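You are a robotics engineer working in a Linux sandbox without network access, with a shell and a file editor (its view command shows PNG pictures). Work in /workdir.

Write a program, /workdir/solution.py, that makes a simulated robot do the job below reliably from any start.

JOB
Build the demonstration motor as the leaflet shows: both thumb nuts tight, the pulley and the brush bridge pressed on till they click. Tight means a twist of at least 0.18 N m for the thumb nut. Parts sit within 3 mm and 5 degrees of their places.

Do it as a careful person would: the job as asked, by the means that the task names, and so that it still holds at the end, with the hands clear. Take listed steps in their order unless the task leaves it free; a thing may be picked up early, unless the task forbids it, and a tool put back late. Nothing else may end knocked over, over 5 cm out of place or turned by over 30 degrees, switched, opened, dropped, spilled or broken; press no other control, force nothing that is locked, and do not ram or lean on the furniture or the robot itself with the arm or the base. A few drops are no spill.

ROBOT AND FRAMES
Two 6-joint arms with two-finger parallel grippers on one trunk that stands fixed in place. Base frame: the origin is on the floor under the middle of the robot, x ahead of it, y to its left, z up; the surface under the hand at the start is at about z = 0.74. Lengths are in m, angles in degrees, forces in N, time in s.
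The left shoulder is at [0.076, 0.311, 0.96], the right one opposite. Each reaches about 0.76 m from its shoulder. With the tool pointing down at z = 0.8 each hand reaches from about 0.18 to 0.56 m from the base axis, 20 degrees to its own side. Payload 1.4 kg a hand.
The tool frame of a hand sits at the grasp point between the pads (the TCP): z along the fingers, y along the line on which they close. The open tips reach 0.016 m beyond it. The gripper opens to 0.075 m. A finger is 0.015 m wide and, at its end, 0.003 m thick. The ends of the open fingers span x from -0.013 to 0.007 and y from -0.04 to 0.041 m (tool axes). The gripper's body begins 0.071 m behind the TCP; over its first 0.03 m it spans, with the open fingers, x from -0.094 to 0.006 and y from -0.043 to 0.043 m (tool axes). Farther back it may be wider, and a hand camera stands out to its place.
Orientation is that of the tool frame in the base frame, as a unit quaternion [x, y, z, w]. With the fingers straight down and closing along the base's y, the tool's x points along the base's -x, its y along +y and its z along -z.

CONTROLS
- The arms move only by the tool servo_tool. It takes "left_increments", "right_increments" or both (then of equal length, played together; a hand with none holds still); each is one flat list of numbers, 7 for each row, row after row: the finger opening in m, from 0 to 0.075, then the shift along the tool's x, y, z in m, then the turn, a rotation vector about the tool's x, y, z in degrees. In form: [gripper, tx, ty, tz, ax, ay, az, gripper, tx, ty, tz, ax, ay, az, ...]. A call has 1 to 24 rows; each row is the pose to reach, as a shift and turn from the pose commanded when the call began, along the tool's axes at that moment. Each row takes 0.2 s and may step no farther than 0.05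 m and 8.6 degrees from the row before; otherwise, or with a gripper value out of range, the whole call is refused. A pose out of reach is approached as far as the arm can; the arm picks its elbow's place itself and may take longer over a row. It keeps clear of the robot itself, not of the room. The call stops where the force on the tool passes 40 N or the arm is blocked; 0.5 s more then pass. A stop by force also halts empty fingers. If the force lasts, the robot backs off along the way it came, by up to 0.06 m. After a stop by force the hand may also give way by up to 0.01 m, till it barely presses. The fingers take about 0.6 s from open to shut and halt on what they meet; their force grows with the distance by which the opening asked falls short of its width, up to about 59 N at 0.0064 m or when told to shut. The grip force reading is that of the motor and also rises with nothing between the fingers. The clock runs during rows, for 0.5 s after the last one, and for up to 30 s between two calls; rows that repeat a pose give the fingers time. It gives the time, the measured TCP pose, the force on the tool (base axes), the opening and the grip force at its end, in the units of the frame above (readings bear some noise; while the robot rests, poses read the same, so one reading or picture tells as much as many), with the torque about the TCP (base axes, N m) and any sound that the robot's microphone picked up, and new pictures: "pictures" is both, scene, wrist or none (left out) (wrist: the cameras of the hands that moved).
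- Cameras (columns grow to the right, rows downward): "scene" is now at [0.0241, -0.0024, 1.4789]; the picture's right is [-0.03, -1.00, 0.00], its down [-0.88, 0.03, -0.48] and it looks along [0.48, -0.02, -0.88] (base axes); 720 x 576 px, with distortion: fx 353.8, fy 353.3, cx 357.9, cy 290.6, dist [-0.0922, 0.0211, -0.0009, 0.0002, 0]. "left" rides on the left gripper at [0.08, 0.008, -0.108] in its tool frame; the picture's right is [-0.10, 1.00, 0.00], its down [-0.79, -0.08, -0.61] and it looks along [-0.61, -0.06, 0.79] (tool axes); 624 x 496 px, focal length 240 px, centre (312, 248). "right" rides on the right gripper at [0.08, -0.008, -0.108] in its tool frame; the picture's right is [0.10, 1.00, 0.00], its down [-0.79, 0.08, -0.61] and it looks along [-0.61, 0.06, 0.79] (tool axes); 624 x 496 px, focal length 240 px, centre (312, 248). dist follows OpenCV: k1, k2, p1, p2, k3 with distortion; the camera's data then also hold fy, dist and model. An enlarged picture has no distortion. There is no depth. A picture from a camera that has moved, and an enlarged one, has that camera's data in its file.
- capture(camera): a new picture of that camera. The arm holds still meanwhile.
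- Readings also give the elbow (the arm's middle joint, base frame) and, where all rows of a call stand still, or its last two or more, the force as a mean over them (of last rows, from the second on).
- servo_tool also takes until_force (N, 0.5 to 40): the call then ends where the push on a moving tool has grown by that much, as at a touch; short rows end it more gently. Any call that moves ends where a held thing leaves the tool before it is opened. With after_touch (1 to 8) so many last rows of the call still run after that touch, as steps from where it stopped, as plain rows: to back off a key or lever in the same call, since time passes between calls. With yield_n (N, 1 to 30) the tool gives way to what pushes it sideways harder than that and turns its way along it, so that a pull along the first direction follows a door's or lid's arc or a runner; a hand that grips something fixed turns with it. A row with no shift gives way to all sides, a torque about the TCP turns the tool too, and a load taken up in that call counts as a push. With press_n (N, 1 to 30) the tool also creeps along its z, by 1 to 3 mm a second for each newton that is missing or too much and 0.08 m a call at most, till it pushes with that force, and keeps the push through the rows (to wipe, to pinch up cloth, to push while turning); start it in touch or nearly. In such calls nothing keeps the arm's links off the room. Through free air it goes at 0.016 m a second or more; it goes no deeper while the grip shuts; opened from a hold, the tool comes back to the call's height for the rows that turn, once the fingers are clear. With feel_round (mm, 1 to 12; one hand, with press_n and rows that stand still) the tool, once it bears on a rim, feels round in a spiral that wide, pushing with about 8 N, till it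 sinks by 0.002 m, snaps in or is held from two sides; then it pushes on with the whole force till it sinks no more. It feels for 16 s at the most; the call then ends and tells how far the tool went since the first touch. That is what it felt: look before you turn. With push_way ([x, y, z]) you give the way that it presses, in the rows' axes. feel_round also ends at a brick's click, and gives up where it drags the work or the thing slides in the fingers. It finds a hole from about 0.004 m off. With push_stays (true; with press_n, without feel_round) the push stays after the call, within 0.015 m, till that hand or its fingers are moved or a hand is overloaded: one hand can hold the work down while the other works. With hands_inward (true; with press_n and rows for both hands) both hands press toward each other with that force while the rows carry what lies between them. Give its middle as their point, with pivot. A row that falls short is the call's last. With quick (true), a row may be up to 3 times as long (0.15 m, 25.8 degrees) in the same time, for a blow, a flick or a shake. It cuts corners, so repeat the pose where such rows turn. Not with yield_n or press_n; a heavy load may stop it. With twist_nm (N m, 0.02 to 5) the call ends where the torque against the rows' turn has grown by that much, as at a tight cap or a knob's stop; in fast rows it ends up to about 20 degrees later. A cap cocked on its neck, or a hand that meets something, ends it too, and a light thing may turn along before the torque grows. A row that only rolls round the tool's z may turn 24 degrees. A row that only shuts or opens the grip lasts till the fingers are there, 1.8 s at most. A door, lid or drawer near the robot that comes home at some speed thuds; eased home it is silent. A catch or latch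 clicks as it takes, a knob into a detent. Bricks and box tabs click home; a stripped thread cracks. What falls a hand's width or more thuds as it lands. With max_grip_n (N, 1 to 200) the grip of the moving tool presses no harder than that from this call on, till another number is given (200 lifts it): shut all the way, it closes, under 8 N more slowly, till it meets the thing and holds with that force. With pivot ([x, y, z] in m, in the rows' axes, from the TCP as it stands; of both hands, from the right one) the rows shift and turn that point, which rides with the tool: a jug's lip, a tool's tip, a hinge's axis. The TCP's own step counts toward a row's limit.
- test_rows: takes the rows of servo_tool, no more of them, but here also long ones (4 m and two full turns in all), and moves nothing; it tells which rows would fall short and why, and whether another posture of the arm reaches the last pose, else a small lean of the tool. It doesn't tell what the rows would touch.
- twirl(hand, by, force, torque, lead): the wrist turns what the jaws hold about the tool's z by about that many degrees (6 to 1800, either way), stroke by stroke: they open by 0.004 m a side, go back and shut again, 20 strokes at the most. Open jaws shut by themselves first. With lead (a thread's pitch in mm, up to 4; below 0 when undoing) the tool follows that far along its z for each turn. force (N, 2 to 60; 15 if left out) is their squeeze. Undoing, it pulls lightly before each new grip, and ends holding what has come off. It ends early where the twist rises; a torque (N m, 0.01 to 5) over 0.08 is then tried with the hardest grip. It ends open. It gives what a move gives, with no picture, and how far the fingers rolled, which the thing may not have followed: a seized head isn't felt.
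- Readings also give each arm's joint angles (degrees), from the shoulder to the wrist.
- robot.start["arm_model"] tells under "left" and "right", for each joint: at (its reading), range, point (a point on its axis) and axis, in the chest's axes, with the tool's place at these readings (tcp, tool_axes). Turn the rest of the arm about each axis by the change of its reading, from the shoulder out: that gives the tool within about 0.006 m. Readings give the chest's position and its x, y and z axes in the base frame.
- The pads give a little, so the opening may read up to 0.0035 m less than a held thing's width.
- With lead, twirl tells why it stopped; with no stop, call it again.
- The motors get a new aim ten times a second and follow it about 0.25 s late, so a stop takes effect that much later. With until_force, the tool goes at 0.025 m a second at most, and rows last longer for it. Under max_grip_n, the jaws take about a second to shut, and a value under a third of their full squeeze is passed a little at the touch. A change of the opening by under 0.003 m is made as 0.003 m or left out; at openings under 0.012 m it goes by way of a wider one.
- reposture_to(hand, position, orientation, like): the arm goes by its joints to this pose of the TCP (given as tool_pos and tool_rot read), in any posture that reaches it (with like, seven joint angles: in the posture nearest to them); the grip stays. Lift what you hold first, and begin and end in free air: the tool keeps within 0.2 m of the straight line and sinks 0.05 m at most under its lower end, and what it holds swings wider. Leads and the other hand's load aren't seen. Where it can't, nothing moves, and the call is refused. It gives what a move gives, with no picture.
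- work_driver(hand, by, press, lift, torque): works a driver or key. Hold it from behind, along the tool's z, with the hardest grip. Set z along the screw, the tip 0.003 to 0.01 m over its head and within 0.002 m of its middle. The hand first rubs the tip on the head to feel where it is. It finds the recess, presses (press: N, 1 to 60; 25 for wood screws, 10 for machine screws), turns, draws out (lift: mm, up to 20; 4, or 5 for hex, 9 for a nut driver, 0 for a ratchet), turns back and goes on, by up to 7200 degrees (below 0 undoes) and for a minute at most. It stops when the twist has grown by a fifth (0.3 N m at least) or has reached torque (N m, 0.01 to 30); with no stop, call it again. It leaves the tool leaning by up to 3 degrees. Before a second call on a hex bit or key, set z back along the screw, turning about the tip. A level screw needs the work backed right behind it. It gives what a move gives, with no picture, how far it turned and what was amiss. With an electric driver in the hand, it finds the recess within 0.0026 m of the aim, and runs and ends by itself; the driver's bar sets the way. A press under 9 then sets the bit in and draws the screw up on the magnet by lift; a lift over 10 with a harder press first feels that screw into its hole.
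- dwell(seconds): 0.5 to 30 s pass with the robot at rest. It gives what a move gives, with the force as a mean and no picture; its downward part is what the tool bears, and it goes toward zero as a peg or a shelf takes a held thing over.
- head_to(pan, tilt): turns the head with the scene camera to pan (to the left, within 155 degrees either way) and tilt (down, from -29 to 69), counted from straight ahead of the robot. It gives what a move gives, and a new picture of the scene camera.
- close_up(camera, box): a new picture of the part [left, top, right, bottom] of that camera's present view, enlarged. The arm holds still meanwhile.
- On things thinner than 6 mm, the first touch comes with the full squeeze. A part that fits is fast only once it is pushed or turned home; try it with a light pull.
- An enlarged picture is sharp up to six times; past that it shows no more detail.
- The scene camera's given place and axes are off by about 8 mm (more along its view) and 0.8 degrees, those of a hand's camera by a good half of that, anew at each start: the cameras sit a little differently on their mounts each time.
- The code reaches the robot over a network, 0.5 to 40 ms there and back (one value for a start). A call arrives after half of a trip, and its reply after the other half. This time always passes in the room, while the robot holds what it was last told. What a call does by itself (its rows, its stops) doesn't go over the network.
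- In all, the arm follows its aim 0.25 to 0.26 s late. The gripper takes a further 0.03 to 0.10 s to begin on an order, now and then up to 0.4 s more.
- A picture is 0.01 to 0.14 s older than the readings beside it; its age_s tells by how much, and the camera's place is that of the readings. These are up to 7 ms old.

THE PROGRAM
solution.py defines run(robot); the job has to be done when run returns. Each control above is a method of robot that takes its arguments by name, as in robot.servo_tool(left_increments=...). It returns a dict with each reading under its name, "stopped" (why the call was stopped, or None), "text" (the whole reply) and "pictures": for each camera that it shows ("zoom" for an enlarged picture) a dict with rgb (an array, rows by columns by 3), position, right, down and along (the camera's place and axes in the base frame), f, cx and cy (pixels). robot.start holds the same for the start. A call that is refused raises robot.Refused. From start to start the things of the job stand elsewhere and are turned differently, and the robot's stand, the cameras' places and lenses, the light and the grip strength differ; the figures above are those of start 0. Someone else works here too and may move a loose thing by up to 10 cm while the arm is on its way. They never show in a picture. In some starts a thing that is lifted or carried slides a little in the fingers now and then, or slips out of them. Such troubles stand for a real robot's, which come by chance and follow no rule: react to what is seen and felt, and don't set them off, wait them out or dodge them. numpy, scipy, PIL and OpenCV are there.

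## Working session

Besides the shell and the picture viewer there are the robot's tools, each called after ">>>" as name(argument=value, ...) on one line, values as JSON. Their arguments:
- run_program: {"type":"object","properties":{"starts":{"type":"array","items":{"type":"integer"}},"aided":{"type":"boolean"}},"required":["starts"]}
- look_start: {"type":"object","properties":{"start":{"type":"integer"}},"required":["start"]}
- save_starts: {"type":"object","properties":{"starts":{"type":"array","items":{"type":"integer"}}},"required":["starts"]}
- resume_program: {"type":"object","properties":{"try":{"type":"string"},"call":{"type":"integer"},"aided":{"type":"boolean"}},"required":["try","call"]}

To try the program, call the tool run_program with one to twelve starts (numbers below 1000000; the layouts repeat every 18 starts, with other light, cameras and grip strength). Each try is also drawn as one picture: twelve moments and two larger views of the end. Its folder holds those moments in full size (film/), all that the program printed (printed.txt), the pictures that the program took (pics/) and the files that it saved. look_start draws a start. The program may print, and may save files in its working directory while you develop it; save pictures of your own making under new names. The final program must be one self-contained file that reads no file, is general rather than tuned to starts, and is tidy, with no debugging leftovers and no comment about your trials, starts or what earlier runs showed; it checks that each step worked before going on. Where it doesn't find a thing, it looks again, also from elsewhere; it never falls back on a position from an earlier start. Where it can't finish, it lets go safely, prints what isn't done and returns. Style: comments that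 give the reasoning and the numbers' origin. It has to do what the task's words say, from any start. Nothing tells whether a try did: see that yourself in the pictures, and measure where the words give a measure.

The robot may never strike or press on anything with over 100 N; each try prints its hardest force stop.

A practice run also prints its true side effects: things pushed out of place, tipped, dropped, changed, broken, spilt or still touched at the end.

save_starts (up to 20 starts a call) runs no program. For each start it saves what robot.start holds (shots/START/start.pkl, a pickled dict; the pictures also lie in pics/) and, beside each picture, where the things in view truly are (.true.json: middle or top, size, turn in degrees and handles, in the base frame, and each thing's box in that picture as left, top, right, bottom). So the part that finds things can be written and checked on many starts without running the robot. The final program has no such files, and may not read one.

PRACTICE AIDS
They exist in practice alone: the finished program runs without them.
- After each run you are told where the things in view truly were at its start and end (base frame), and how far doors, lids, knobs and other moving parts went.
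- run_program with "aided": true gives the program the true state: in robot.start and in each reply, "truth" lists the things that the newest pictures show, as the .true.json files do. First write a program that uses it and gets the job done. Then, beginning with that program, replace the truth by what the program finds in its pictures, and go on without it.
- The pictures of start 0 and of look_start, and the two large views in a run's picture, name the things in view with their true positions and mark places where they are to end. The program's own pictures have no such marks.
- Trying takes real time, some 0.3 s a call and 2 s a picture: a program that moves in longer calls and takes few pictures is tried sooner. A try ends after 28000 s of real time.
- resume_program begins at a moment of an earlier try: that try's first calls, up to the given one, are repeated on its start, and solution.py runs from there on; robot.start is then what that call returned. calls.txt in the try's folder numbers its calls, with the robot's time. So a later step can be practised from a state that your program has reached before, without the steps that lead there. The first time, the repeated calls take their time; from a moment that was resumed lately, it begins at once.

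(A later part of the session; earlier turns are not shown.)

```bash
cd /workdir; cat src/f_arm.py src/g_cell.py
```

```text
# ---------------------------------------------------------------- the arms
# The numbers below were measured by comparing the readings with what the hand cameras saw.

GIVE = np.array([0, 0.089, 0.056, 0.5, 0.55, 0])        # degrees that each joint bends per N m
BAND = np.array([0.2, 0.62, 0.35, 0.3, 0.33, 0.27])     # degrees by which friction holds it back
BIAS = np.array([0, 0.05, -0.35, 0.05, 0, 0])           # degrees by which its aim must lead in any case
STIFF = np.array([80, 80, 80, 10, 10, 10])              # N m that each motor pulls per radian off its aim
# What differs from start to start: six joint offsets (degrees), the shift of the scene camera's
# frame against the arm's (mm), and the hand camera's shift (mm) and turn (degrees) on its mount.
ERRORS = np.r_[0.5, -0.9, 0, 0, 0, 0, [0] * 9]
ERROR_SPREAD = np.r_[1.3, 0.7, 0.9, 3, 2.5, 3, 10, 10, 4, [3.5] * 3, [0.5] * 3]
MOUNT = {hand: pose((0.0797, 0.0078 * k, -0.1086)) @ rot('z', 90 + 5.6 * k) @ rot('x', -37.75) for hand, k in SIDE.items()}
OPEN = 0.075
PADS = np.array([0, 0, 0.008])                          # the middle of the fingertips' pads


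class Trouble(Exception):
    """A step didn't go as planned."""


def joint_axes(frames):
    """A point on each joint's axis, and its direction."""
    shoulder, elbow, pitch, wrist, _ = frames
    return (np.array([apply(shoulder, (-SHOULDER_R, 0, 0))] + [T[:3, 3] for T in (shoulder, elbow, pitch, wrist, wrist)]),
            np.array([UP, shoulder[:3, 1], elbow[:3, 1], pitch[:3, 1], -wrist[:3, 0], -wrist[:3, 2]]))


def jacobian(hand, q, point=(0, 0, 0)):
    """How a point of the tool shifts (m) and turns (radians) for a radian of each joint."""
    frames = links(hand, q)
    places, axes = joint_axes(frames)
    return np.vstack([np.cross(axes, apply(frames[-1], point) - places).T, axes.T])


def sag(hand, q):
    """How far the joints bend under the arm's own weight, taken as five point masses (kg)."""
    shoulder, elbow, pitch, wrist, tcp = frames = links(hand, q)
    masses = np.array([apply(shoulder, (0, 0, 0.13)), apply(elbow, (0.13, 0, 0.05)), apply(pitch, (0, 0, -0.05)),
                       wrist[:3, 3], apply(tcp, (-0.03, 0, -0.1))])
    places, axes = joint_axes(frames)
    borne = 9.81 * np.triu(np.tile([1.2, 1.0, 0.4, 0.3, 0.8], (6, 1)), -1)
    lever = borne @ masses - borne.sum(1, keepdims=True) * places
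    return GIVE * (lever[:, 0] * axes[:, 1] - lever[:, 1] * axes[:, 0])


def small_pose(x):
    return pose(x[:3] * MM, turn(np.radians(x[3:])))


def eased(n):
    t = np.arange(1, n + 1) / n
    return 0.3 * t + 0.7 * t * t * (3 - 2 * t)


class Arm:
    """One arm. Its poses are true ones, in the frame of the scene camera; its joint angles are
    those that the motors read."""

    def __init__(self, robot, hand):
        self.robot, self.hand, self.errors = robot, hand, ERRORS.copy()
        self.opening, self.load, self.grasp = OPEN, None, None      # grasp: the load's pose in the tool
        self.hold, self.white = None, None
        self.bias, self.clicked = BIAS, False
        self.take(robot.start)
        self.command, self.strained = self.q.copy(), np.zeros(6)

    def take(self, reply):
        self.reply = reply
        read = pose(reply[self.hand + '_tool_pos'], Rotation.from_quat(reply[self.hand + '_tool_rot']).as_matrix())
        q, finer = joints_read(self.hand, reply), ik(self.hand, read)
        self.q = finer if np.abs(finer - q).max() < 0.5 else q
        self.width = reply[self.hand + '_grip_width']
        self.force = np.array(reply.get(self.hand + '_mean force', reply[self.hand + '_ft_force']))
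        self.clicked |= 'click' in reply.get('text', '').lower()

    # ---- where the hand truly is

    def pose_at(self, q, errors=None, bent=None):
        errors = self.errors if errors is None else errors
        T = fk(self.hand, q + errors[:6] + (sag(self.hand, q) if bent is None else bent))
        return shifted(T, self.offset(errors))

    def offset(self, errors):
        """The joint offsets move the TCP least near this working posture."""
        key = errors[:9].tobytes()
        if getattr(self, 'offset_of', None) != key:
            q = ik(self.hand, pose((0.38, 0.3 * SIDE[self.hand], 0.8)) @ DOWN)
            self.offset_of = key
            self.shift = (fk(self.hand, q) - fk(self.hand, q + errors[:6] + sag(self.hand, q)))[:3, 3] + errors[6:9] * MM
        return self.shift

    def joints_for(self, T):
        q = ik(self.hand, shifted(T, -self.offset(self.errors))) - self.errors[:6]
        return q - sag(self.hand, q)

    def spare(self, T):
        """About how many degrees the joints have left at this pose, or at each of many."""
        return slack(ik(self.hand, shifted(T, -self.offset(self.errors))) - self.errors[:6])

    def reaches(self, T, spare=2.0):
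        return self.spare(T) > spare

    @property
    def T(self):
        return self.pose_at(self.q)

    @property
    def mount(self):
        return MOUNT[self.hand] @ small_pose(self.errors[9:])

    def shape(self, opening=None, camera=True):
        return make_hand(round((self.width if opening is None else opening) / MM) / 2, camera)

    def calibrate(self, sightings, fingers):
        """Fits the errors to sightings, each (joints, a thing's pose in the camera's frame, its
        pose on the table), and to the fit of the fingers in the camera's frame."""
        bends = [sag(self.hand, q) for q, _, _ in sightings]

        def misses(x):
            mount, out = MOUNT[self.hand] @ small_pose(x[9:]), [(x - ERRORS) / ERROR_SPREAD]
            for (q, seen, true), bent in zip(sightings, bends):
                T = self.pose_at(q, x, bent) @ mount @ seen
                out += [(T[:3, 3] - true[:3, 3]) / 0.0008, np.degrees(rotvec(T @ inv(true))) / 0.3]
            if fingers is not None:
                T = mount @ fingers
                out += [T[:3, 3] / 0.0003, np.degrees(rotvec(T)) / 0.5]
            return np.concatenate(out)
        self.errors = least_squares(misses, self.errors, loss='soft_l1', f_scale=2, x_scale=ERROR_SPREAD).x
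        return misses(self.errors)[len(ERRORS):]

    # ---- pictures

    def look(self, P=None, half=0.05, white=None):
        """A picture of the hand's camera: all of it, or enlarged to half (m) round a point."""
        camera = self.T @ self.mount
        if P is not None:
            X = apply(inv(camera), P)
            u, w = (312, 248) + 240 * X[:2] / max(X[2], 0.03), max(42, 240 * half / max(X[2], 0.03))
            if w < 220:
                u = np.clip(u, (1.26 * w, w), (624 - 1.26 * w, 496 - w))
                box = [int(v) for v in (u[0] - 1.26 * w, u[1] - w, u[0] + 1.26 * w, u[1] + w)]
                return View(self.robot.close_up(camera=self.hand, box=box)['pictures']['zoom'], camera, white)
        return View(self.robot.capture(camera=self.hand)['pictures'][self.hand], camera, white)

    # ---- moving

    def strain(self, q, push=(0, 0, 0), bear=1.0):
        """How far the command must lead for the hand to bear that share of its load's weight and
        to push with a force (N) and perhaps a torque (N m) at the pads, in the base's axes."""
        torques = np.r_[push, 0, 0, 0][:6] @ jacobian(self.hand, q, PADS)
        if self.load:
            torques += 9.81 * self.load.kind.mass * bear * jacobian(self.hand, q, apply(self.grasp, self.load.kind.middle))[2]
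        return np.degrees(torques / STIFF)

    def commands(self, path, push, bear):
        """The command for each joint vector of a path: it leads by what friction takes away."""
        at, way, out = self.q, np.zeros(6), []
        aim = np.clip(self.command - self.strained, at + self.bias - BAND, at + self.bias + BAND)
        fading = self.strained - self.strain(at, push, bear)
        for i, q in enumerate(path):
            moves = np.abs(q - at) > 0.06
            way = np.where(moves, np.sign(q - at), way)
            aim, at = np.where(moves, q + self.bias + way * BAND, aim), np.where(moves, q, at)
            self.strained = self.strain(q, push, bear) + fading * max(0.0, 1 - (i + 1) / min(3, len(path)))
            out.append(aim + self.strained)
        return out, way

    def send(self, commands, **how):
        """Plays joint commands as rows, split where a step would be longer than a row may be.
        Returns why the arm was stopped, if it was."""
        steps, last = [], self.command
        for q in np.clip(commands, Q_LOW + (0, 0, FOREARM_BEND + 2, 0, 0, 0), Q_HIGH):
            d, a = gap(fk(self.hand, last), fk(self.hand, q))
            n = 1 + int(max(d / 0.044, a / 7.6))
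            steps += [last + (q - last) * (i + 1) / n for i in range(n)]
            last = q
        for i in range(0, len(steps), 24):
            back, rows = inv(fk(self.hand, self.command)), []
            for q in steps[i:i + 24]:
                D = back @ fk(self.hand, q)
                rows += [self.opening, *D[:3, 3], *np.degrees(rotvec(D))]
            self.take(self.robot.servo_tool(**{self.hand + '_increments': [float(v) for v in rows]}, **how))
            self.command = steps[i:i + 24][-1]
            if self.reply['stopped']:
                log('STOPPED', self.hand, self.reply['stopped'])
                self.command, self.strained = self.q.copy(), np.zeros(6)
                return self.reply['stopped']

    def follow(self, path, learn=False, push=(0, 0, 0), bear=1.0):
        """Runs along joint vectors. learn: the way ends in free air, so what it falls short by
        tells how far the commands must lead on a way that goes on like it."""
        if np.min(slack(np.array(path))) < min(-4, slack(self.q) - 2):
            raise Trouble('the way leaves the %s arm\'s reach' % self.hand)
        commands, way = self.commands(path, push, bear)
        stopped = self.send(commands + commands[-1:])
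        if stopped:
            raise Trouble('the %s arm was stopped: %s' % (self.hand, stopped))
        if learn:
            self.bias = np.clip(self.bias + 0.5 * np.abs(way) * np.clip(path[-1] - self.q, -0.5, 0.5), BIAS - 0.8, BIAS + 0.8)

    def swing(self, q0, q1):
        A, B = fk(self.hand, q0), fk(self.hand, q1)
        n = 1 + int(max(gap(A, B)[0] / 0.028, np.abs(q1 - q0).max() / 5))
        return [q0 + (q1 - q0) * t for t in eased(n)]

    def move(self, T, speed=0.06, **how):
        """Goes straight to a pose, at about this speed (m/s)."""
        start = self.T
        d, a = gap(start, T)
        self.follow([self.joints_for(blend(start, T, t)) for t in eased(max(2, 1 + int(max(d, a * 0.003) / (0.2 * speed))))], **how)

    def approach(self, T, out, *distances):
        """Comes toward a pose against the direction out, by steps. Each joint then keeps its way
        and its friction, so that the last step lands within about half a millimetre."""
        for d in distances:
            self.move(shifted(T, d * out), learn=True)

    def steer(self, T, point, out, least=0.0):
        """How far (m) a point of the tool lies beside its line through T along out, and the change
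        of the joints that brings it there, by at least so much, and turns the tool right about that
        line. It falls mostly to the wrist, whose friction is the smallest."""
        u, v, _ = level(out)
        S, now = np.array([np.r_[u, 0, 0, 0], np.r_[v, 0, 0, 0], np.r_[0, 0, 0, out]]), self.T
        J = S @ jacobian(self.hand, self.q, point)
        miss = S @ np.r_[apply(T, point) - apply(now, point), rotvec(T @ inv(now))]
        beside = math.hypot(*miss[:2])
        miss[:2] *= max(1.0, least / (beside + 1e-6))
        return beside, np.degrees((J / STIFF).T @ np.linalg.solve(J / STIFF @ J.T, miss))

    def wiggle(self, change, point, out, force, torque):
        """Keeps its push, changes its command, and meanwhile lets a sideways force (N) circle once
        at a point of the tool and a torque (N m) swing about the direction out."""
        J, centre = jacobian(self.hand, self.q, point), self.command + change
        u, v, _ = level(out)
        wrenches = [np.r_[force * (math.cos(a) * u + math.sin(a) * v), torque * math.sin(1.5 * a) * out] for a in np.arange(8) * np.pi / 3]
        if self.send([centre + np.degrees(w @ J / STIFF) for w in wrenches] + [centre]):
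            raise Trouble('the %s arm was stopped' % self.hand)

    def grip(self, opening):
        self.opening = opening
        self.send([self.command], max_grip_n=200)
        return self.width


# ---------------------------------------------------------------- looking and getting about

class Cell:
    """The robot at its table: what it knows of the things there, and how its arms get round them."""

    def __init__(self, robot):
        self.robot, self.world = robot, World()
        self.arms = [Arm(robot, hand) for hand in SIDE]
        self.scene, self.levelled, self.white = None, np.eye(4), None

    # ---- free space

    def room(self, arm, T, opening=None, but=(), load=True, far=0.03):
        """The least gap (m) that the hand and its load would keep at this pose."""
        mine = [(arm.shape(opening), T)] + ([(arm.load.kind.shape, T @ arm.grasp)] if arm.load and load else [])
        return min(self.world.room(body, but, far) for body in mine)

    def route(self, arm, goal):
        """A way by the joints that keeps 15 mm off everything, or as much as its ends do."""
        def room(q):
            return self.room(arm, arm.pose_at(q), far=0.016)
        ends = [(arm.pose_at(q), min(0.015, room(q) - 0.001)) for q in (arm.q, goal)]

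        def clear(q):
            T = arm.pose_at(q)
            return slack(q) > min(0, slack(arm.q), slack(goal)) - 0.1 and room(q) >= min(0.015, *(r + 0.1 * gap(T, E)[0] for E, r in ends))
        rng, up = np.random.default_rng(0), np.array([0, -1, 0, 0.6, 0, 0])
        routes = [[]] + [[arm.q + a * up, goal + b * up] for a, b in ((0, 8), (8, 0), (8, 8), (16, 16), (28, 28))]
        routes += [[q + rng.uniform(0, 30) * up + rng.normal(0, 10, 6) for q in (arm.q, goal)] for _ in range(40)]
        for via in routes:
            stops = [arm.q, *np.clip(np.reshape(via, (-1, 6)), Q_LOW + 1, Q_HIGH - 1), goal]
            path = [q for a, b in zip(stops, stops[1:]) for q in arm.swing(a, b)]
            if all(clear(q) and clear((p + q) / 2) for p, q in zip([arm.q] + path, path)):
                return path
        raise Trouble('no free way for the %s arm' % arm.hand)

    def travel(self, arm, goal):
        """Goes to a pose or to joint angles, round whatever is in the way."""
        q = arm.joints_for(goal) if goal.ndim == 2 else goal
        if slack(q) < -3:
            raise Trouble('out of the %s arm\'s reach' % arm.hand)
        if np.abs(q - arm.q).max() > 1.5:
            arm.bias = BIAS
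            arm.follow(self.route(arm, q))
            if np.abs(q - arm.q).max() > 1.5 and np.linalg.norm(arm.force) < 10:
                # Nothing holds the hand back, so the robot's own aim isn't what it was taken for.
                log('RESYNC', arm.hand, (arm.q - q).round(1), arm.force)
                arm.command = arm.command + arm.q - q
                arm.follow(arm.swing(arm.q, q))

    def park(self, *arms):
        """Draws the arms up and a little outward, where they hide nothing from the scene camera."""
        for arm in arms or self.arms:
            self.travel(arm, np.array([30.0 * SIDE[arm.hand], -15, 95, 82, 90, 0]))

    # ---- the scene camera

    def zoom(self, P, half):
        """The scene camera's picture, enlarged to half (m) round a point."""
        X = apply(inv(self.levelled @ camera_of(self.scene)), P)
        x, f = X[:2] / X[2], self.scene['f']
        u, w = (self.scene['cx'], self.scene['cy']) + f * x * (1 + self.scene['dist'][0] * x @ x), f * half / X[2]
        box = np.clip([*(u - w), *(u + w)], 0, self.scene['rgb'].shape[1::-1] * 2).astype(int).tolist()
        picture = self.robot.close_up(camera='scene', box=box)['pictures']['zoom']
        return View(picture, self.levelled @ camera_of(picture), self.white)

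    def overview(self):
        return top_view([self.zoom((0.41, y, PLATE), 0.33) for y in (0.22, -0.3)])

    def first_look(self):
        """Finds the base and levels the scene camera by it, then finds all that stays in place."""
        world = self.world
        self.park()
        self.scene = self.robot.head_to(pan=0, tilt=60)['pictures']['scene']
        top = self.overview()
        top.white = self.white = rough_white(top)
        world.find_table(top)
        world.find_leaflet(top)
        found = world.find(world.base, top)
        if found.support < 0.45:
            raise Trouble('the base is not to be seen')
        view = self.zoom(found.T[:3, 3], 0.15)
        T = fit(BASE.shape, found.T, [view], reach=0.008).T
        self.levelled, self.white = levelling(T, view.eye) @ self.levelled, plate_white(view, T)
        world.base.T = levelling(T, view.eye) @ T
        top = self.overview()
        world.find_table(top)
        world.find_leaflet(top)
        world.find_boards(top)
        for part in world.parts:
            self.spot(part, top)

    def spot(self, part, top):
        """Searches the top view for a part, and fits it in an enlarged picture."""
        world, part.T = self.world, None
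        found = world.find(part, top)
        if found.T is not None:
            middle = apply(found.T, part.kind.middle)
            view = self.zoom(middle, 0.11)
            found = world.refine(part, found.T, view)
            if found.support < 0.87 or not lies_flat(part.kind, found.T):
                found = max(found, world.near(part, view, middle, 0.012), key=lambda f: f.support)
            if found.support > FAIR_FIT:
                world.put(part, found.T)
        return found.support

    def locate_base(self, top=None):
        """Fits the base afresh in the scene camera's picture, and searches for it if it has gone."""
        world, found = self.world, Fit(None)
        for wide in (False, True):
            if wide:
                mounted = [p for p in world.parts if p.seat]
                for part in mounted:
                    part.T = None
                before, world.base.T = world.base.T, None
                guess = world.find(world.base, top or self.overview()).T
                world.move_base(before if guess is None else guess)
            view = self.zoom(world.base.T[:3, 3], 0.17)
            for reach in (0.005, 0.015):
                T = world.base.T
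                found = max(found, fit(BASE.shape, T, [view], world.bodies([world.base]), reach, (T, (0.02, 0.02, 0.0005, 0.2, 0.2, 10))),
                            key=lambda f: f.support)
            log('base', '%.2f' % found.support, six(inv(world.base.T) @ found.T))
            if found.support > 0.7 or wide and found.support > 0.5:
                return world.move_base(found.T)
        raise Trouble('the base is not to be seen')

    def look_again(self):
        """Checks that the base and the loose parts are where they were, and searches for the rest."""
        world = self.world
        self.park()
        top = self.overview()
        self.locate_base(top)
        loose = [part for part in world.parts if not part.seat and not part.held]
        for part in loose:
            if part.T is not None:
                found = world.refine(part, part.T, top)
                if found.support < 0.55 or apart(part.kind, found.T, part.T) > 0.005:
                    log('gone', part.kind.name, '%.2f' % found.support)
                    part.T = None
        for part in loose:
            if part.T is None:
                log('spot', part.kind.name, '%.2f' % self.spot(part, top))

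    # ---- the hand cameras

    def viewpoint(self, arm, P, distance, yaw, tilt, roll=0.0):
        """The tool pose from which the hand's camera sees a point a little above its fingers."""
        T = rot('z', yaw) @ DOWN @ rot('y', tilt) @ rot('x', roll)
        camera = T @ arm.mount
        return shifted(T, P - distance * unit(camera[:3, 2] - 0.33 * camera[:3, 1]) - camera[:3, 3])

    def calibrate(self, arm, count=5):
        """Looks at the base from several postures, as unlike as may be, to learn the arm's errors."""
        base, rng = self.world.base.T, np.random.default_rng(0)
        postures = []
        for _ in range(600):
            T = self.viewpoint(arm, base[:3, 3], rng.uniform(0.22, 0.3), -SIDE[arm.hand] * 35 + rng.uniform(-130, 130),
                               rng.uniform(-30, 40), rng.uniform(-30, 30))
            if arm.reaches(T, 6) and len(postures) < 50 and self.room(arm, T, far=0.05) > 0.045:
                postures.append(arm.joints_for(T))
        chosen = [min(postures, key=lambda q: abs(q[4] - 90) + abs(q[5]))]
        while len(chosen) < count:
            chosen.append(max(postures, key=lambda q: min(np.linalg.norm((q - c) * (1, 1, 1, 1, 1.5, 0.6)) for c in chosen)))
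        sightings, finger_views, fingers = [], [], None
        for q in chosen[:1] + sorted(chosen[1:], key=lambda q: q[5]):
            self.travel(arm, q)
            view = arm.look(base[:3, 3], 0.15)
            others = self.world.bodies([self.world.base]) + [(arm.shape(camera=False), arm.T)]
            best = Fit(None)
            # The wrist may be off by 6 degrees either way, so the fit starts from a ring of guesses.
            for a in np.vstack([(0, 0), circle(3.3, 6), circle(6.5, 12)]):
                guess = view.T @ small_pose(np.r_[0, 0, 0, a, 0]) @ inv(view.T) @ base
                best = max(best, fit(BASE.shape, guess, [view], others, 0.012), key=lambda f: f.support)
                if best.support > GOOD_FIT:
                    break
            if best.support > 0.7:
                sightings.append((arm.q, inv(view.T) @ best.T, base))
                arm.white = plate_white(view, best.T)
            if len(finger_views) < 3:
                finger_views.append(arm.look(apply(arm.T, (0, 0, -0.005)), 0.05))
                views = [View(v.picture, np.eye(4)) for v in finger_views]
                fingers = fit(arm.shape(camera=False), inv(MOUNT[arm.hand]), views, reach=0.008,
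                              prior=(inv(MOUNT[arm.hand]), (0.004, 0.004, 0.004, 0.6, 0.6, 0.6)))
            miss = arm.calibrate(sightings, fingers.T)
            log('cal', arm.hand, q.round(), '%.2f %.2f' % (best.support, fingers.support), arm.errors.round(1), np.abs(miss).max().round(1))
        if len(sightings) < 3:
            raise Trouble('the %s hand\'s camera doesn\'t find the base' % arm.hand)

    def sweep(self, part):
        """Looks for a part that the scene camera doesn't show with the hand cameras, from beyond."""
        world = self.world
        for arm in self.arms if part.kind in (POST, BAR, NUT) else self.arms[::-1]:
            self.park(*(other for other in self.arms if other is not arm))
            for x, y in ((0.48, 0.3), (0.48, 0.05), (0.3, 0.05), (0.3, 0.3), (0.4, 0.45), (0.6, 0.25), (0.6, 0.05)):
                P = np.array([x, y * SIDE[arm.hand], TABLE])
                poses = [self.viewpoint(arm, P, 0.27, yaw, tilt) for tilt in (15, 0, -15, -30) for yaw in range(-120, 121, 30)]
                poses = [T for T in poses if arm.reaches(T, 5) and self.room(arm, T) > 0.025]
                if poses:
                    self.travel(arm, max(poses, key=lambda T: -(T @ arm.mount)[2, 2]))
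                    view, world.extra = arm.look(P, 0.19, arm.white), [(arm.shape(camera=False), arm.T)]
                    found, world.extra = world.find(part, view), []
                    note('sweep', view, [(part.kind.shape, found.T)], part.kind.name, '%.2f' % found.support)
                    if found.support > 0.68:
                        return world.put(part, found.T)
        raise Trouble('the %s is nowhere to be seen' % part.kind.name)
```

```bash
cd /workdir; cat src/h_grasp.py src/i_job.py
```

```text
# ---------------------------------------------------------------- choosing grips

class Hold:
    """A way to grip a part: the tool's pose in the part's frame, the width between the pads, and
    a cost for how insecure it is."""

    def __init__(self, G, width, cost, lean):
        self.G, self.width, self.cost, self.lean = G, width, cost, lean


def make_holds(*faces):
    """faces: (closing axis, width, heights of the pads' middle, cost), in mm. The fingers come from
    every side in steps of 15 degrees, and may stop a little short to keep their tips off the table."""
    return [Hold(pose((0, 0, z * MM)) @ rot('z', 90 * (axis == 'x')) @ DOWN @ rot('y', lean) @ pose(-PADS - (0, 0, short * MM)),
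                 width * MM, cost + 0.02 * short ** 2, lean)
            for axis, width, heights, cost in faces for z in heights for lean in range(-165, 181, 15) for short in (0, 2, 4, 6)]


MAGNET_HOLDS = make_holds(('x', 50, (52, 35), 0), ('y', 20, (52, 35), 0))
HOLDS = {POST: make_holds(('y', 52, (38, 27), 0), ('x', 18, (38, 27), 0.2)),
         BAR: make_holds(('y', 52, (8,), 0.2), ('x', 18, (8,), 0)),
         NUT: make_holds(('y', 25.6, (11,), 0)),
         PULLEY: make_holds(('y', 34, (7.5,), 0)),
         ARMATURE: make_holds(('y', 44.4, (12,), 0)),
         RED: MAGNET_HOLDS, BLUE: MAGNET_HOLDS,
         BRIDGE: make_holds(('y', 52, (72, 62), 0), ('y', 52, (40,), 0.2), ('x', 16, (73,), 0.5))}


def turns(kind):
    """The turns after which a part does its job as before. A magnet keeps its letter up."""
    flips = twins(kind)[::2] if kind in (BAR, PULLEY) else [np.eye(4)]
    return np.array([F @ rot('z', a) for F in flips for a in range(0, 360, 15 if kind.round else 180)])


def aligned(kind, T, like):
    """Of the poses that look like T, the nearest to another."""
    T = min((T @ S for S in twins(kind)), key=lambda S: gap(S, like)[1] if not kind.round else -S[:3, 2] @ like[:3, 2])
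    return pose(T[:3, 3], level(like[:3, 2], T[:3, 2]) @ like[:3, :3]) if kind.round else T


def squared(kind, T):
    """A round part's pose, turned about its axis till its y is level."""
    across = np.cross(UP, T[:3, 2])
    if not kind.round or np.linalg.norm(across) < 0.05:
        return T
    return pose(T[:3, 3], np.array([np.cross(unit(across), T[:3, 2]), unit(across), T[:3, 2]]).T)


def way_out(G):
    """Upward, as nearly as the open fingers can leave a thing."""
    return unit(UP - G[2, 1] * G[:3, 1])


class Grip:
    """A hold at a place: the tool's pose there, how wide the fingers may open, and a cost."""

    def __init__(self, hold, T, opening, cost):
        self.hold, self.T, self.opening, self.cost = hold, T, opening, cost


class Site:
    """Tells at what cost an arm can take or let go of a part at one pose, for each of its holds.
    The cost grows as the hand leans (by the weight upright), as its joints near their limits and
    as it comes close to other things. way: the shift that it must be able to make with the part."""

    def __init__(self, cell, arm, part, T, way=0.05 * UP, upright=1.5, holds=None):
        self.cell, self.arm, self.part, self.T, self.way = cell, arm, part, squared(part.kind, T), way
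        self.holds = holds or HOLDS[part.kind]
        P = self.poses = (self.T @ turns(part.kind))[None] @ np.array([hold.G for hold in self.holds])[:, None]
        ground = cell.world.ground(apply(self.T, [part.kind.middle]), plate=False)[0]
        floor = min(ground, apply(self.T, part.kind.shape.corners)[:, 2].min()) + 0.0012
        fine = (P[..., 2, 2] < -0.25) & (np.abs(P[..., 2, 1]) < 0.75)
        fine[fine] = (P[fine][:, 2, :3] @ make_hand(15).corners.T).min(1) + P[fine][:, 2, 3] > floor
        P, self.bounds = P[fine], np.full(fine.shape, np.inf)
        spare = np.minimum(arm.spare(P), arm.spare(shifted(P, way)))
        cost = (1 - np.minimum(spare, 20) / 20) ** 2 * 2 + upright * (1 + P[:, 2, 2] + 2 * P[:, 2, 1] ** 2)
        self.bounds[fine] = np.where(spare > 3, cost, np.inf)
        self.costs, self.grips = self.bounds.min(1), {}         # as if nothing were in the way, till checked

    def grip(self, h):
        """The best grip with hold number h, or None."""
        if h not in self.grips:
            best = None
            for i in np.argsort(self.bounds[h]):
                if self.bounds[h, i] < (best.cost - 0.05 if best else np.inf):
                    found = self.rate(self.holds[h], self.poses[h, i], self.bounds[h, i])
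                    best = found if found and (best is None or found.cost < best.cost) else best
            self.grips[h], self.costs[h] = best, best.cost if best else np.inf
        return self.grips[h]

    def rate(self, hold, G, cost=0.0):
        best = None
        for play in (0.016, 0.008):
            opening = min(OPEN, hold.width + play)
            hand = self.arm.shape(opening)
            room = clearance((hand, G), (self.part.kind.shape, self.T), 0.004) + 0.005
            for shift in [out * way_out(G) for out in (0, 0.015, 0.03, 0.05)] + [self.way]:
                if room > 0.002:
                    room = min(room, self.cell.world.room((hand, shifted(G, shift)), [self.part], 0.008, 0.007))
            rated = cost + 3 * (1 - min(room, 0.008) / 0.008) ** 2 + 40 * (0.016 - play)
            if room > 0.002 and (best is None or rated < best.cost):
                best = Grip(hold, G, opening, rated)
            if room >= 0.007 or room < -0.003:
                break
        return best


def cheapest_chain(sites, ends, limit):
    """The cheapest chain of moves for a part from the first pose to one that may be the last.
    sites[a][i] is arm a's Site at pose i, and ends[i] the cost of ending there. A move costs 1
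    and its two grips. Grips are checked against the surroundings only once a chain counts on them.
    Returns the cost and the moves, each (site, grip, site, grip), or None beyond the limit."""
    insecure = np.array([hold.cost for hold in sites[0][0].holds], np.float32)
    costs = np.array([[site.costs for site in row] for row in sites], np.float32)
    moves = np.stack([(costs + costs[:, i:i + 1] + insecure).min(2) for i in range(len(ends))], 1) + 1
    for _ in range(1500):
        step, ahead = moves.min(0) + np.diag(np.full(len(ends), np.inf)), [np.array(ends, float)]
        for _ in range(4):
            ahead.append(np.minimum(ahead[0], (step + ahead[-1]).min(1)))
        total = ahead.pop()[0]
        if total >= limit:
            return None
        chain, i, checked = [], 0, True
        while not chain or ahead and (step[i] + ahead[-1]).min() < ends[i]:
            j = (step[i] + ahead.pop()).argmin()
            a = moves[:, i, j].argmin()
            h = (costs[a, i] + costs[a, j] + insecure).argmin()
            for k in (i, j):
                if h not in sites[a][k].grips or costs[a, k, h] != np.float32(sites[a][k].costs[h]):
                    sites[a][k].grip(h)
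                    checked &= sites[a][k].costs[h] < costs[a, k, h] + 0.15
                    costs[a, k, h] = sites[a][k].costs[h]
                    moves[a, k] = moves[a, :, k] = (costs[a] + costs[a, k] + insecure).min(1) + 1
            chain.append((sites[a][i], sites[a][i].grips[h], sites[a][j], sites[a][j].grips[h]))
            i = j
            if not checked:
                break
        if checked:
            return total, chain


# ---------------------------------------------------------------- taking parts up and setting them down

class Seat:
    """A part's place on the base (mm). It comes in against the direction out: entry is how far
    from its place it first meets the base, and clear how far it is free of everything."""

    def __init__(self, name, kind, place, entry, clear, R=np.eye(4), out=UP):
        self.name, self.kind, self.T = name, kind, pose(np.array(place) * MM) @ R
        self.entry, self.clear, self.out = entry * MM, clear * MM, np.array(out, float)


ALONG = rot('y', 90)
ENDS = (('commutator', -POST_X), ('pulley', POST_X))
BAR_TOP = POST_TOP + 12
# In the leaflet's order.
SEATS = ([Seat('post at the %s end' % end, POST, (x, 0, 0), STUD_TOP, 96) for end, x in ENDS]
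         + [Seat('armature', ARMATURE, (0, 0, AXIS_Z), 6.6, 48, ALONG)]
         + [Seat('bar at the %s end' % end, BAR, (x, 0, POST_TOP), STUD_TOP - POST_TOP, 44) for end, x in ENDS]
         + [Seat('thumb nut at the %s end' % end, NUT, (x, ROD_Y, BAR_TOP), STUD_TOP - BAR_TOP, 34) for end, x in ENDS]
         + [Seat('pulley', PULLEY, (86.9, 0, AXIS_Z), 13.1, 38, ALONG, (1, 0, 0)),
            Seat('red magnet', RED, (POCKET_X, -POCKET_Y, 0), POCKET_TOP, 92),
            Seat('blue magnet', BLUE, (POCKET_X, POCKET_Y, 0), POCKET_TOP, 92),
            Seat('brush bridge', BRIDGE, (PIN_X, 0, 0), PIN_TOP, 98)])
# How a part may rest on the table between two grips: first as it is wanted, then on the way there.
RESTS = {POST: (np.eye(4), ALONG), BAR: (np.eye(4), ALONG), NUT: (np.eye(4), ALONG), PULLEY: (ALONG, np.eye(4)), ARMATURE: (ALONG,),
         RED: (np.eye(4), rot('x', 90)), BLUE: (np.eye(4), rot('x', 90)), BRIDGE: (np.eye(4), ALONG)}


class Handler(Cell):
    """Takes parts up, sees how they lie in the hand and sets them down."""

    def __init__(self, robot):
        super().__init__(robot)
        self.reserved = []                              # poses that the base is still to pass through

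    # ---- planning

    def spots(self, arm, part, count):
        """Level places, on the table or a board, with room round them and in an arm's easy reach."""
        world, radius = self.world, part.kind.radius
        P = np.array([(x, y, TABLE) for x in np.arange(0.2, 0.54, 0.02) for y in np.arange(-0.6, 0.6, 0.02)])
        P = P[world.on_table(P, radius + 0.015)]
        rim = np.c_[circle(min(radius, 0.045) + 0.008, 12), np.zeros(12)]
        under = np.array([world.ground(P + d) for d in rim])
        P[:, 2] = under[0]
        P = P[(np.ptp(under, axis=0) == 0) & (under[0] < PLATE)]
        room = np.full(len(P), 0.2)
        for shape, T in world.bodies([part]) + [(BASE.shape, T) for T in self.reserved]:
            room = np.minimum(room, -depth_in(shape, apply(inv(T), P + 0.01 * UP)) - radius)
        reach = np.hypot(P[:, 0] - 0.06, P[:, 1] - 0.3 * SIDE[arm.hand])
        merit = np.minimum(room, 0.06) - 8 * (reach - 0.37) ** 2 - 0.03 * np.linalg.norm(P - part.middle, axis=1)
        chosen = []
        for i in np.argsort(-merit):
            if room[i] > 0.012 and reach[i] < 0.52 and len(chosen) < count and all(np.linalg.norm(P[i] - c) > 0.07 for c in chosen):
                chosen.append(P[i])
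        return chosen

    def rests(self, part, spots):
        """Poses in which a part can rest at these spots, each with the rank of its attitude."""
        kind, found = part.kind, []
        for P in spots:
            for rank, R in enumerate(RESTS[kind]):
                upright = R[2, 2] > 0.9
                for yaw in range(0, 1 if upright and kind.round else 180 if upright or kind in (BAR, PULLEY) else 360, 30):
                    T = rot('z', yaw) @ R @ pose(-kind.middle)
                    found.append((shifted(T, P - UP * apply(T, kind.shape.P)[:, 2].min()), rank))
        return found

    def seat_site(self, arm, part, seat):
        base = self.world.base.T
        site = Site(self, arm, part, base @ seat.T, base[:3, :3] @ seat.out * seat.clear, 1.5 if part.kind is PULLEY else 6)
        if part.kind is NUT:                            # only a hand that stands in line with the stud can turn it
            site.costs[[hold.lean != 0 for hold in site.holds]] = np.inf
        return site

    def nearer_arm(self, part):
        return self.arms[int(part.middle[1] < 0)]

    def plan(self, part, seat=None, regrips=True):
        """The cheapest chain of moves that brings a part to its seat or, with none, out of the way."""
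        arm, best = self.nearer_arm(part), None
        for arms, counts in ((self.arms, (0, 0)), ([arm], (2,)), (self.arms, (4, 4)))[0 if seat else 1:3 if regrips else 1]:
            rests = self.rests(part, [P for a, count in zip(arms, counts) if count for P in self.spots(a, part, count)])
            sites = [[Site(self, a, part, T) for T in [part.T] + [T for T, _ in rests]] + ([self.seat_site(a, part, seat)] if seat else [])
                     for a in arms]
            ends = [np.inf] * (len(rests) + 1) + [0] if seat else [np.inf] + [2.5 * rank for _, rank in rests]
            best = cheapest_chain(sites, ends, best[0] - 0.3 if best else 20) or best
            if best and best[0] < (3.3 if not rests else 9):
                break
        return best

    # ---- doing

    def sight(self, arm, part):
        """Fits a part on the table in the hand camera's picture; returns its pose or None."""
        kind, world = part.kind, self.world
        view = arm.look(part.middle, kind.radius + 0.025, arm.white)
        world.extra = [(arm.shape(camera=False), arm.T)]
        found = world.refine(part, part.T, view)
        if found.support < GOOD_FIT or not lies_flat(kind, found.T):
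            found = max(found, world.near(part, view, part.middle, 0.015), key=lambda f: f.support)
        world.extra = []
        note('sight', view, [(kind.shape, found.T)], kind.name, '%.2f' % found.support, six(found.T @ inv(aligned(kind, part.T, found.T)))[3:], ((apply(found.T, kind.middle) - part.middle) / MM).round(1))
        return found.T if found.support > FAIR_FIT else None

    def pick(self, arm, part, grip):
        """Grips a part and lifts it. Returns False if a close look calls for a new plan."""
        kind, hold, world = part.kind, grip.hold, self.world
        self.park(*(other for other in self.arms if other is not arm))
        if abs(arm.opening - grip.opening) > 0.002:
            arm.grip(grip.opening)
        self.travel(arm, shifted(grip.T, 0.05 * way_out(grip.T)))
        T = self.sight(arm, part)
        if T is None:
            part.T = None
            raise Trouble('the %s is not where it was' % kind.name)
        like = grip.T @ inv(hold.G)
        moved, part.T = apart(kind, T, like), T
        options = squared(kind, T) @ turns(kind) if kind.round and abs(T[2, 2]) < 0.9 else [aligned(kind, T, like)]
        G = min((S @ hold.G for S in options), key=lambda S: gap(S, grip.T)[1])
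        upended = kind in (RED, BLUE) and T[:3, 2] @ like[:3, 2] < 0
        if upended or gap(G, grip.T)[1] > 12 or moved > 0.015 or not arm.reaches(G, 0) or \
                moved > 0.003 and not Site(self, arm, part, T, holds=[hold]).rate(hold, G):
            log('REPLAN', kind.name, round(moved / MM, 1), round(gap(G, grip.T)[1], 1), upended)
            return False
        tips = apply(G, arm.shape().corners)
        lifted = shifted(G, UP * max(0.0, (world.ground(tips, plate=False) + 0.0015 - tips[:, 2]).max()))
        arm.approach(lifted, way_out(G), 0.028, 0.018, 0.009, 0)
        if gap(arm.T, lifted)[0] > 0.005:
            raise Trouble('the fingers met something beside the %s' % kind.name)
        width = arm.grip(0.0)
        log('pick', arm.hand, kind.name, 'lean', hold.lean, 'w %.1f/%.1f' % (width / MM, hold.width / MM), six(inv(G) @ arm.T))
        if abs(width - hold.width) > 0.004:
            part.T = None
            raise Trouble('the fingers missed the %s' % kind.name)
        # Closing centres the part and squares it to the pads.
        closed = inv(arm.T) @ G
        middle = apply(closed, PADS)
        arm.grasp = pose(middle * (1, 0, 1), level(closed[:3, 1], (0, 1, 0))) @ pose(-middle) @ closed @ inv(hold.G)
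        arm.load, arm.hold, arm.bias, part.held = part, hold, BIAS, True
        arm.move(shifted(arm.T, self.way_off(part)))
        log('lift', arm.force, (arm.q - arm.command + arm.strained).round(2))
        self.inspect(arm)
        return True

    def way_off(self, part):
        """The shift that lifts a part, or takes it off the rods, the pins or the shaft that it hangs on."""
        base = self.world.base.T
        for seat in SEATS:
            off = apply(inv(base), part.middle) - apply(seat.T, seat.kind.middle)
            along = off @ seat.out
            if seat.kind is part.kind and np.linalg.norm(off - along * seat.out) < 0.006 and -0.005 < along < seat.entry + 0.003:
                return base[:3, :3] @ seat.out * (seat.clear - along)
        return 0.05 * UP

    def inspect(self, arm):
        """Measures how the load lies in the fingers, since it may have slid."""
        kind = arm.load.kind
        if arm.width < arm.hold.width - 0.006:
            raise Trouble('the %s slipped out of the fingers' % kind.name)
        picture = arm.look(apply(arm.T @ arm.grasp, kind.middle), kind.radius + 0.012).picture
        view, hand, found = View(picture, arm.mount, arm.white), [(arm.shape(camera=False), np.eye(4))], Fit(None, -1)
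        for slid, pivoted in [(0, 0)] + list(itertools.product((0, 0.005, 0.01), (0, 10, -10, 22, -22))):
            guess = pose(PADS - slid * arm.T[2, :3] * (1, 0, 1)) @ rot('y', pivoted) @ pose(-PADS) @ arm.grasp
            wide = found.T is not None
            found = max(found, fit(kind.shape, guess, [view], hand, 0.005 if wide else 0.003, (guess, (0.003, 0.0005, 0.003, 1.5, 6, 1.5))),
                        key=lambda f: f.support)
            if found.support > 0.74:
                break
        note('held', view, [(kind.shape, found.T)] + hand, kind.name, '%.2f' % found.support, six(pose(apply(found.T, kind.middle) - apply(arm.grasp, kind.middle), (found.T @ inv(arm.grasp))[:3, :3])))
        if found.support < 0.5:
            raise Trouble('the %s doesn\'t lie in the fingers as it should' % kind.name)
        arm.grasp = found.T

    def release(self, arm, opening):
        """Opens the fingers on a part that rests, and draws them off it."""
        part = arm.load
        arm.follow([arm.q], bear=0)
        part.T, part.held, arm.load, arm.bias = arm.T @ arm.grasp, False, None, BIAS
        arm.grip(opening)
        self.rise(arm)

    def rise(self, arm, height=0.045):
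        for shift in (height * way_out(arm.T), 0.5 * height * way_out(arm.T), -height * arm.T[:3, 2]):
            if arm.reaches(shifted(arm.T, shift), -2):
                return arm.move(shifted(arm.T, shift))

    def set_down(self, arm, grip):
        part, T = arm.load, grip.T @ inv(grip.hold.G)
        self.travel(arm, shifted(T, 0.03 * UP) @ inv(arm.grasp))
        self.inspect(arm)
        G = T @ inv(arm.grasp)
        arm.approach(G, UP, 0.016, 0.006)
        for _ in range(5):                              # down till the table holds it back
            height = (arm.T - G)[2, 3]
            arm.move(shifted(G, (height - 0.005) * UP), bear=0.7)
            if height - (arm.T - G)[2, 3] < 0.0025:
                break
        log('down', six(inv(T) @ arm.T @ arm.grasp))
        self.release(arm, grip.opening)
        part.T = T

    def shift(self, move):
        """Carries a part from one rest to another."""
        here, take, _, leave = move
        if self.pick(here.arm, here.part, take):
            self.set_down(here.arm, leave)

    def put_aside(self, part):
        for _ in range(4):
            before, plan = part.middle, self.plan(part)
            if plan is None:
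                raise Trouble('the %s is in the way and can\'t be gripped' % part.kind.name)
            log('ASIDE', part.kind.name, '%.1f' % plan[0], len(plan[1]))
            self.shift(plan[1][0])
            if np.linalg.norm(part.middle - before) > 0.02:
                return

    def put_back(self, arm):
        """Sets the load down in any way that it can rest, as it now lies in the fingers."""
        part = arm.load
        part.T, held = arm.T @ arm.grasp, [Hold(inv(arm.grasp), arm.hold.width, 0, 0)]
        grips = [Site(self, arm, part, T, 0.03 * UP, holds=held).grip(0) for T, _ in self.rests(part, self.spots(arm, part, 3))]
        grips = [grip for grip in grips if grip]
        if not grips:
            raise Trouble('there is no place to set the %s down' % part.kind.name)
        self.set_down(arm, min(grips, key=lambda grip: grip.cost))
```

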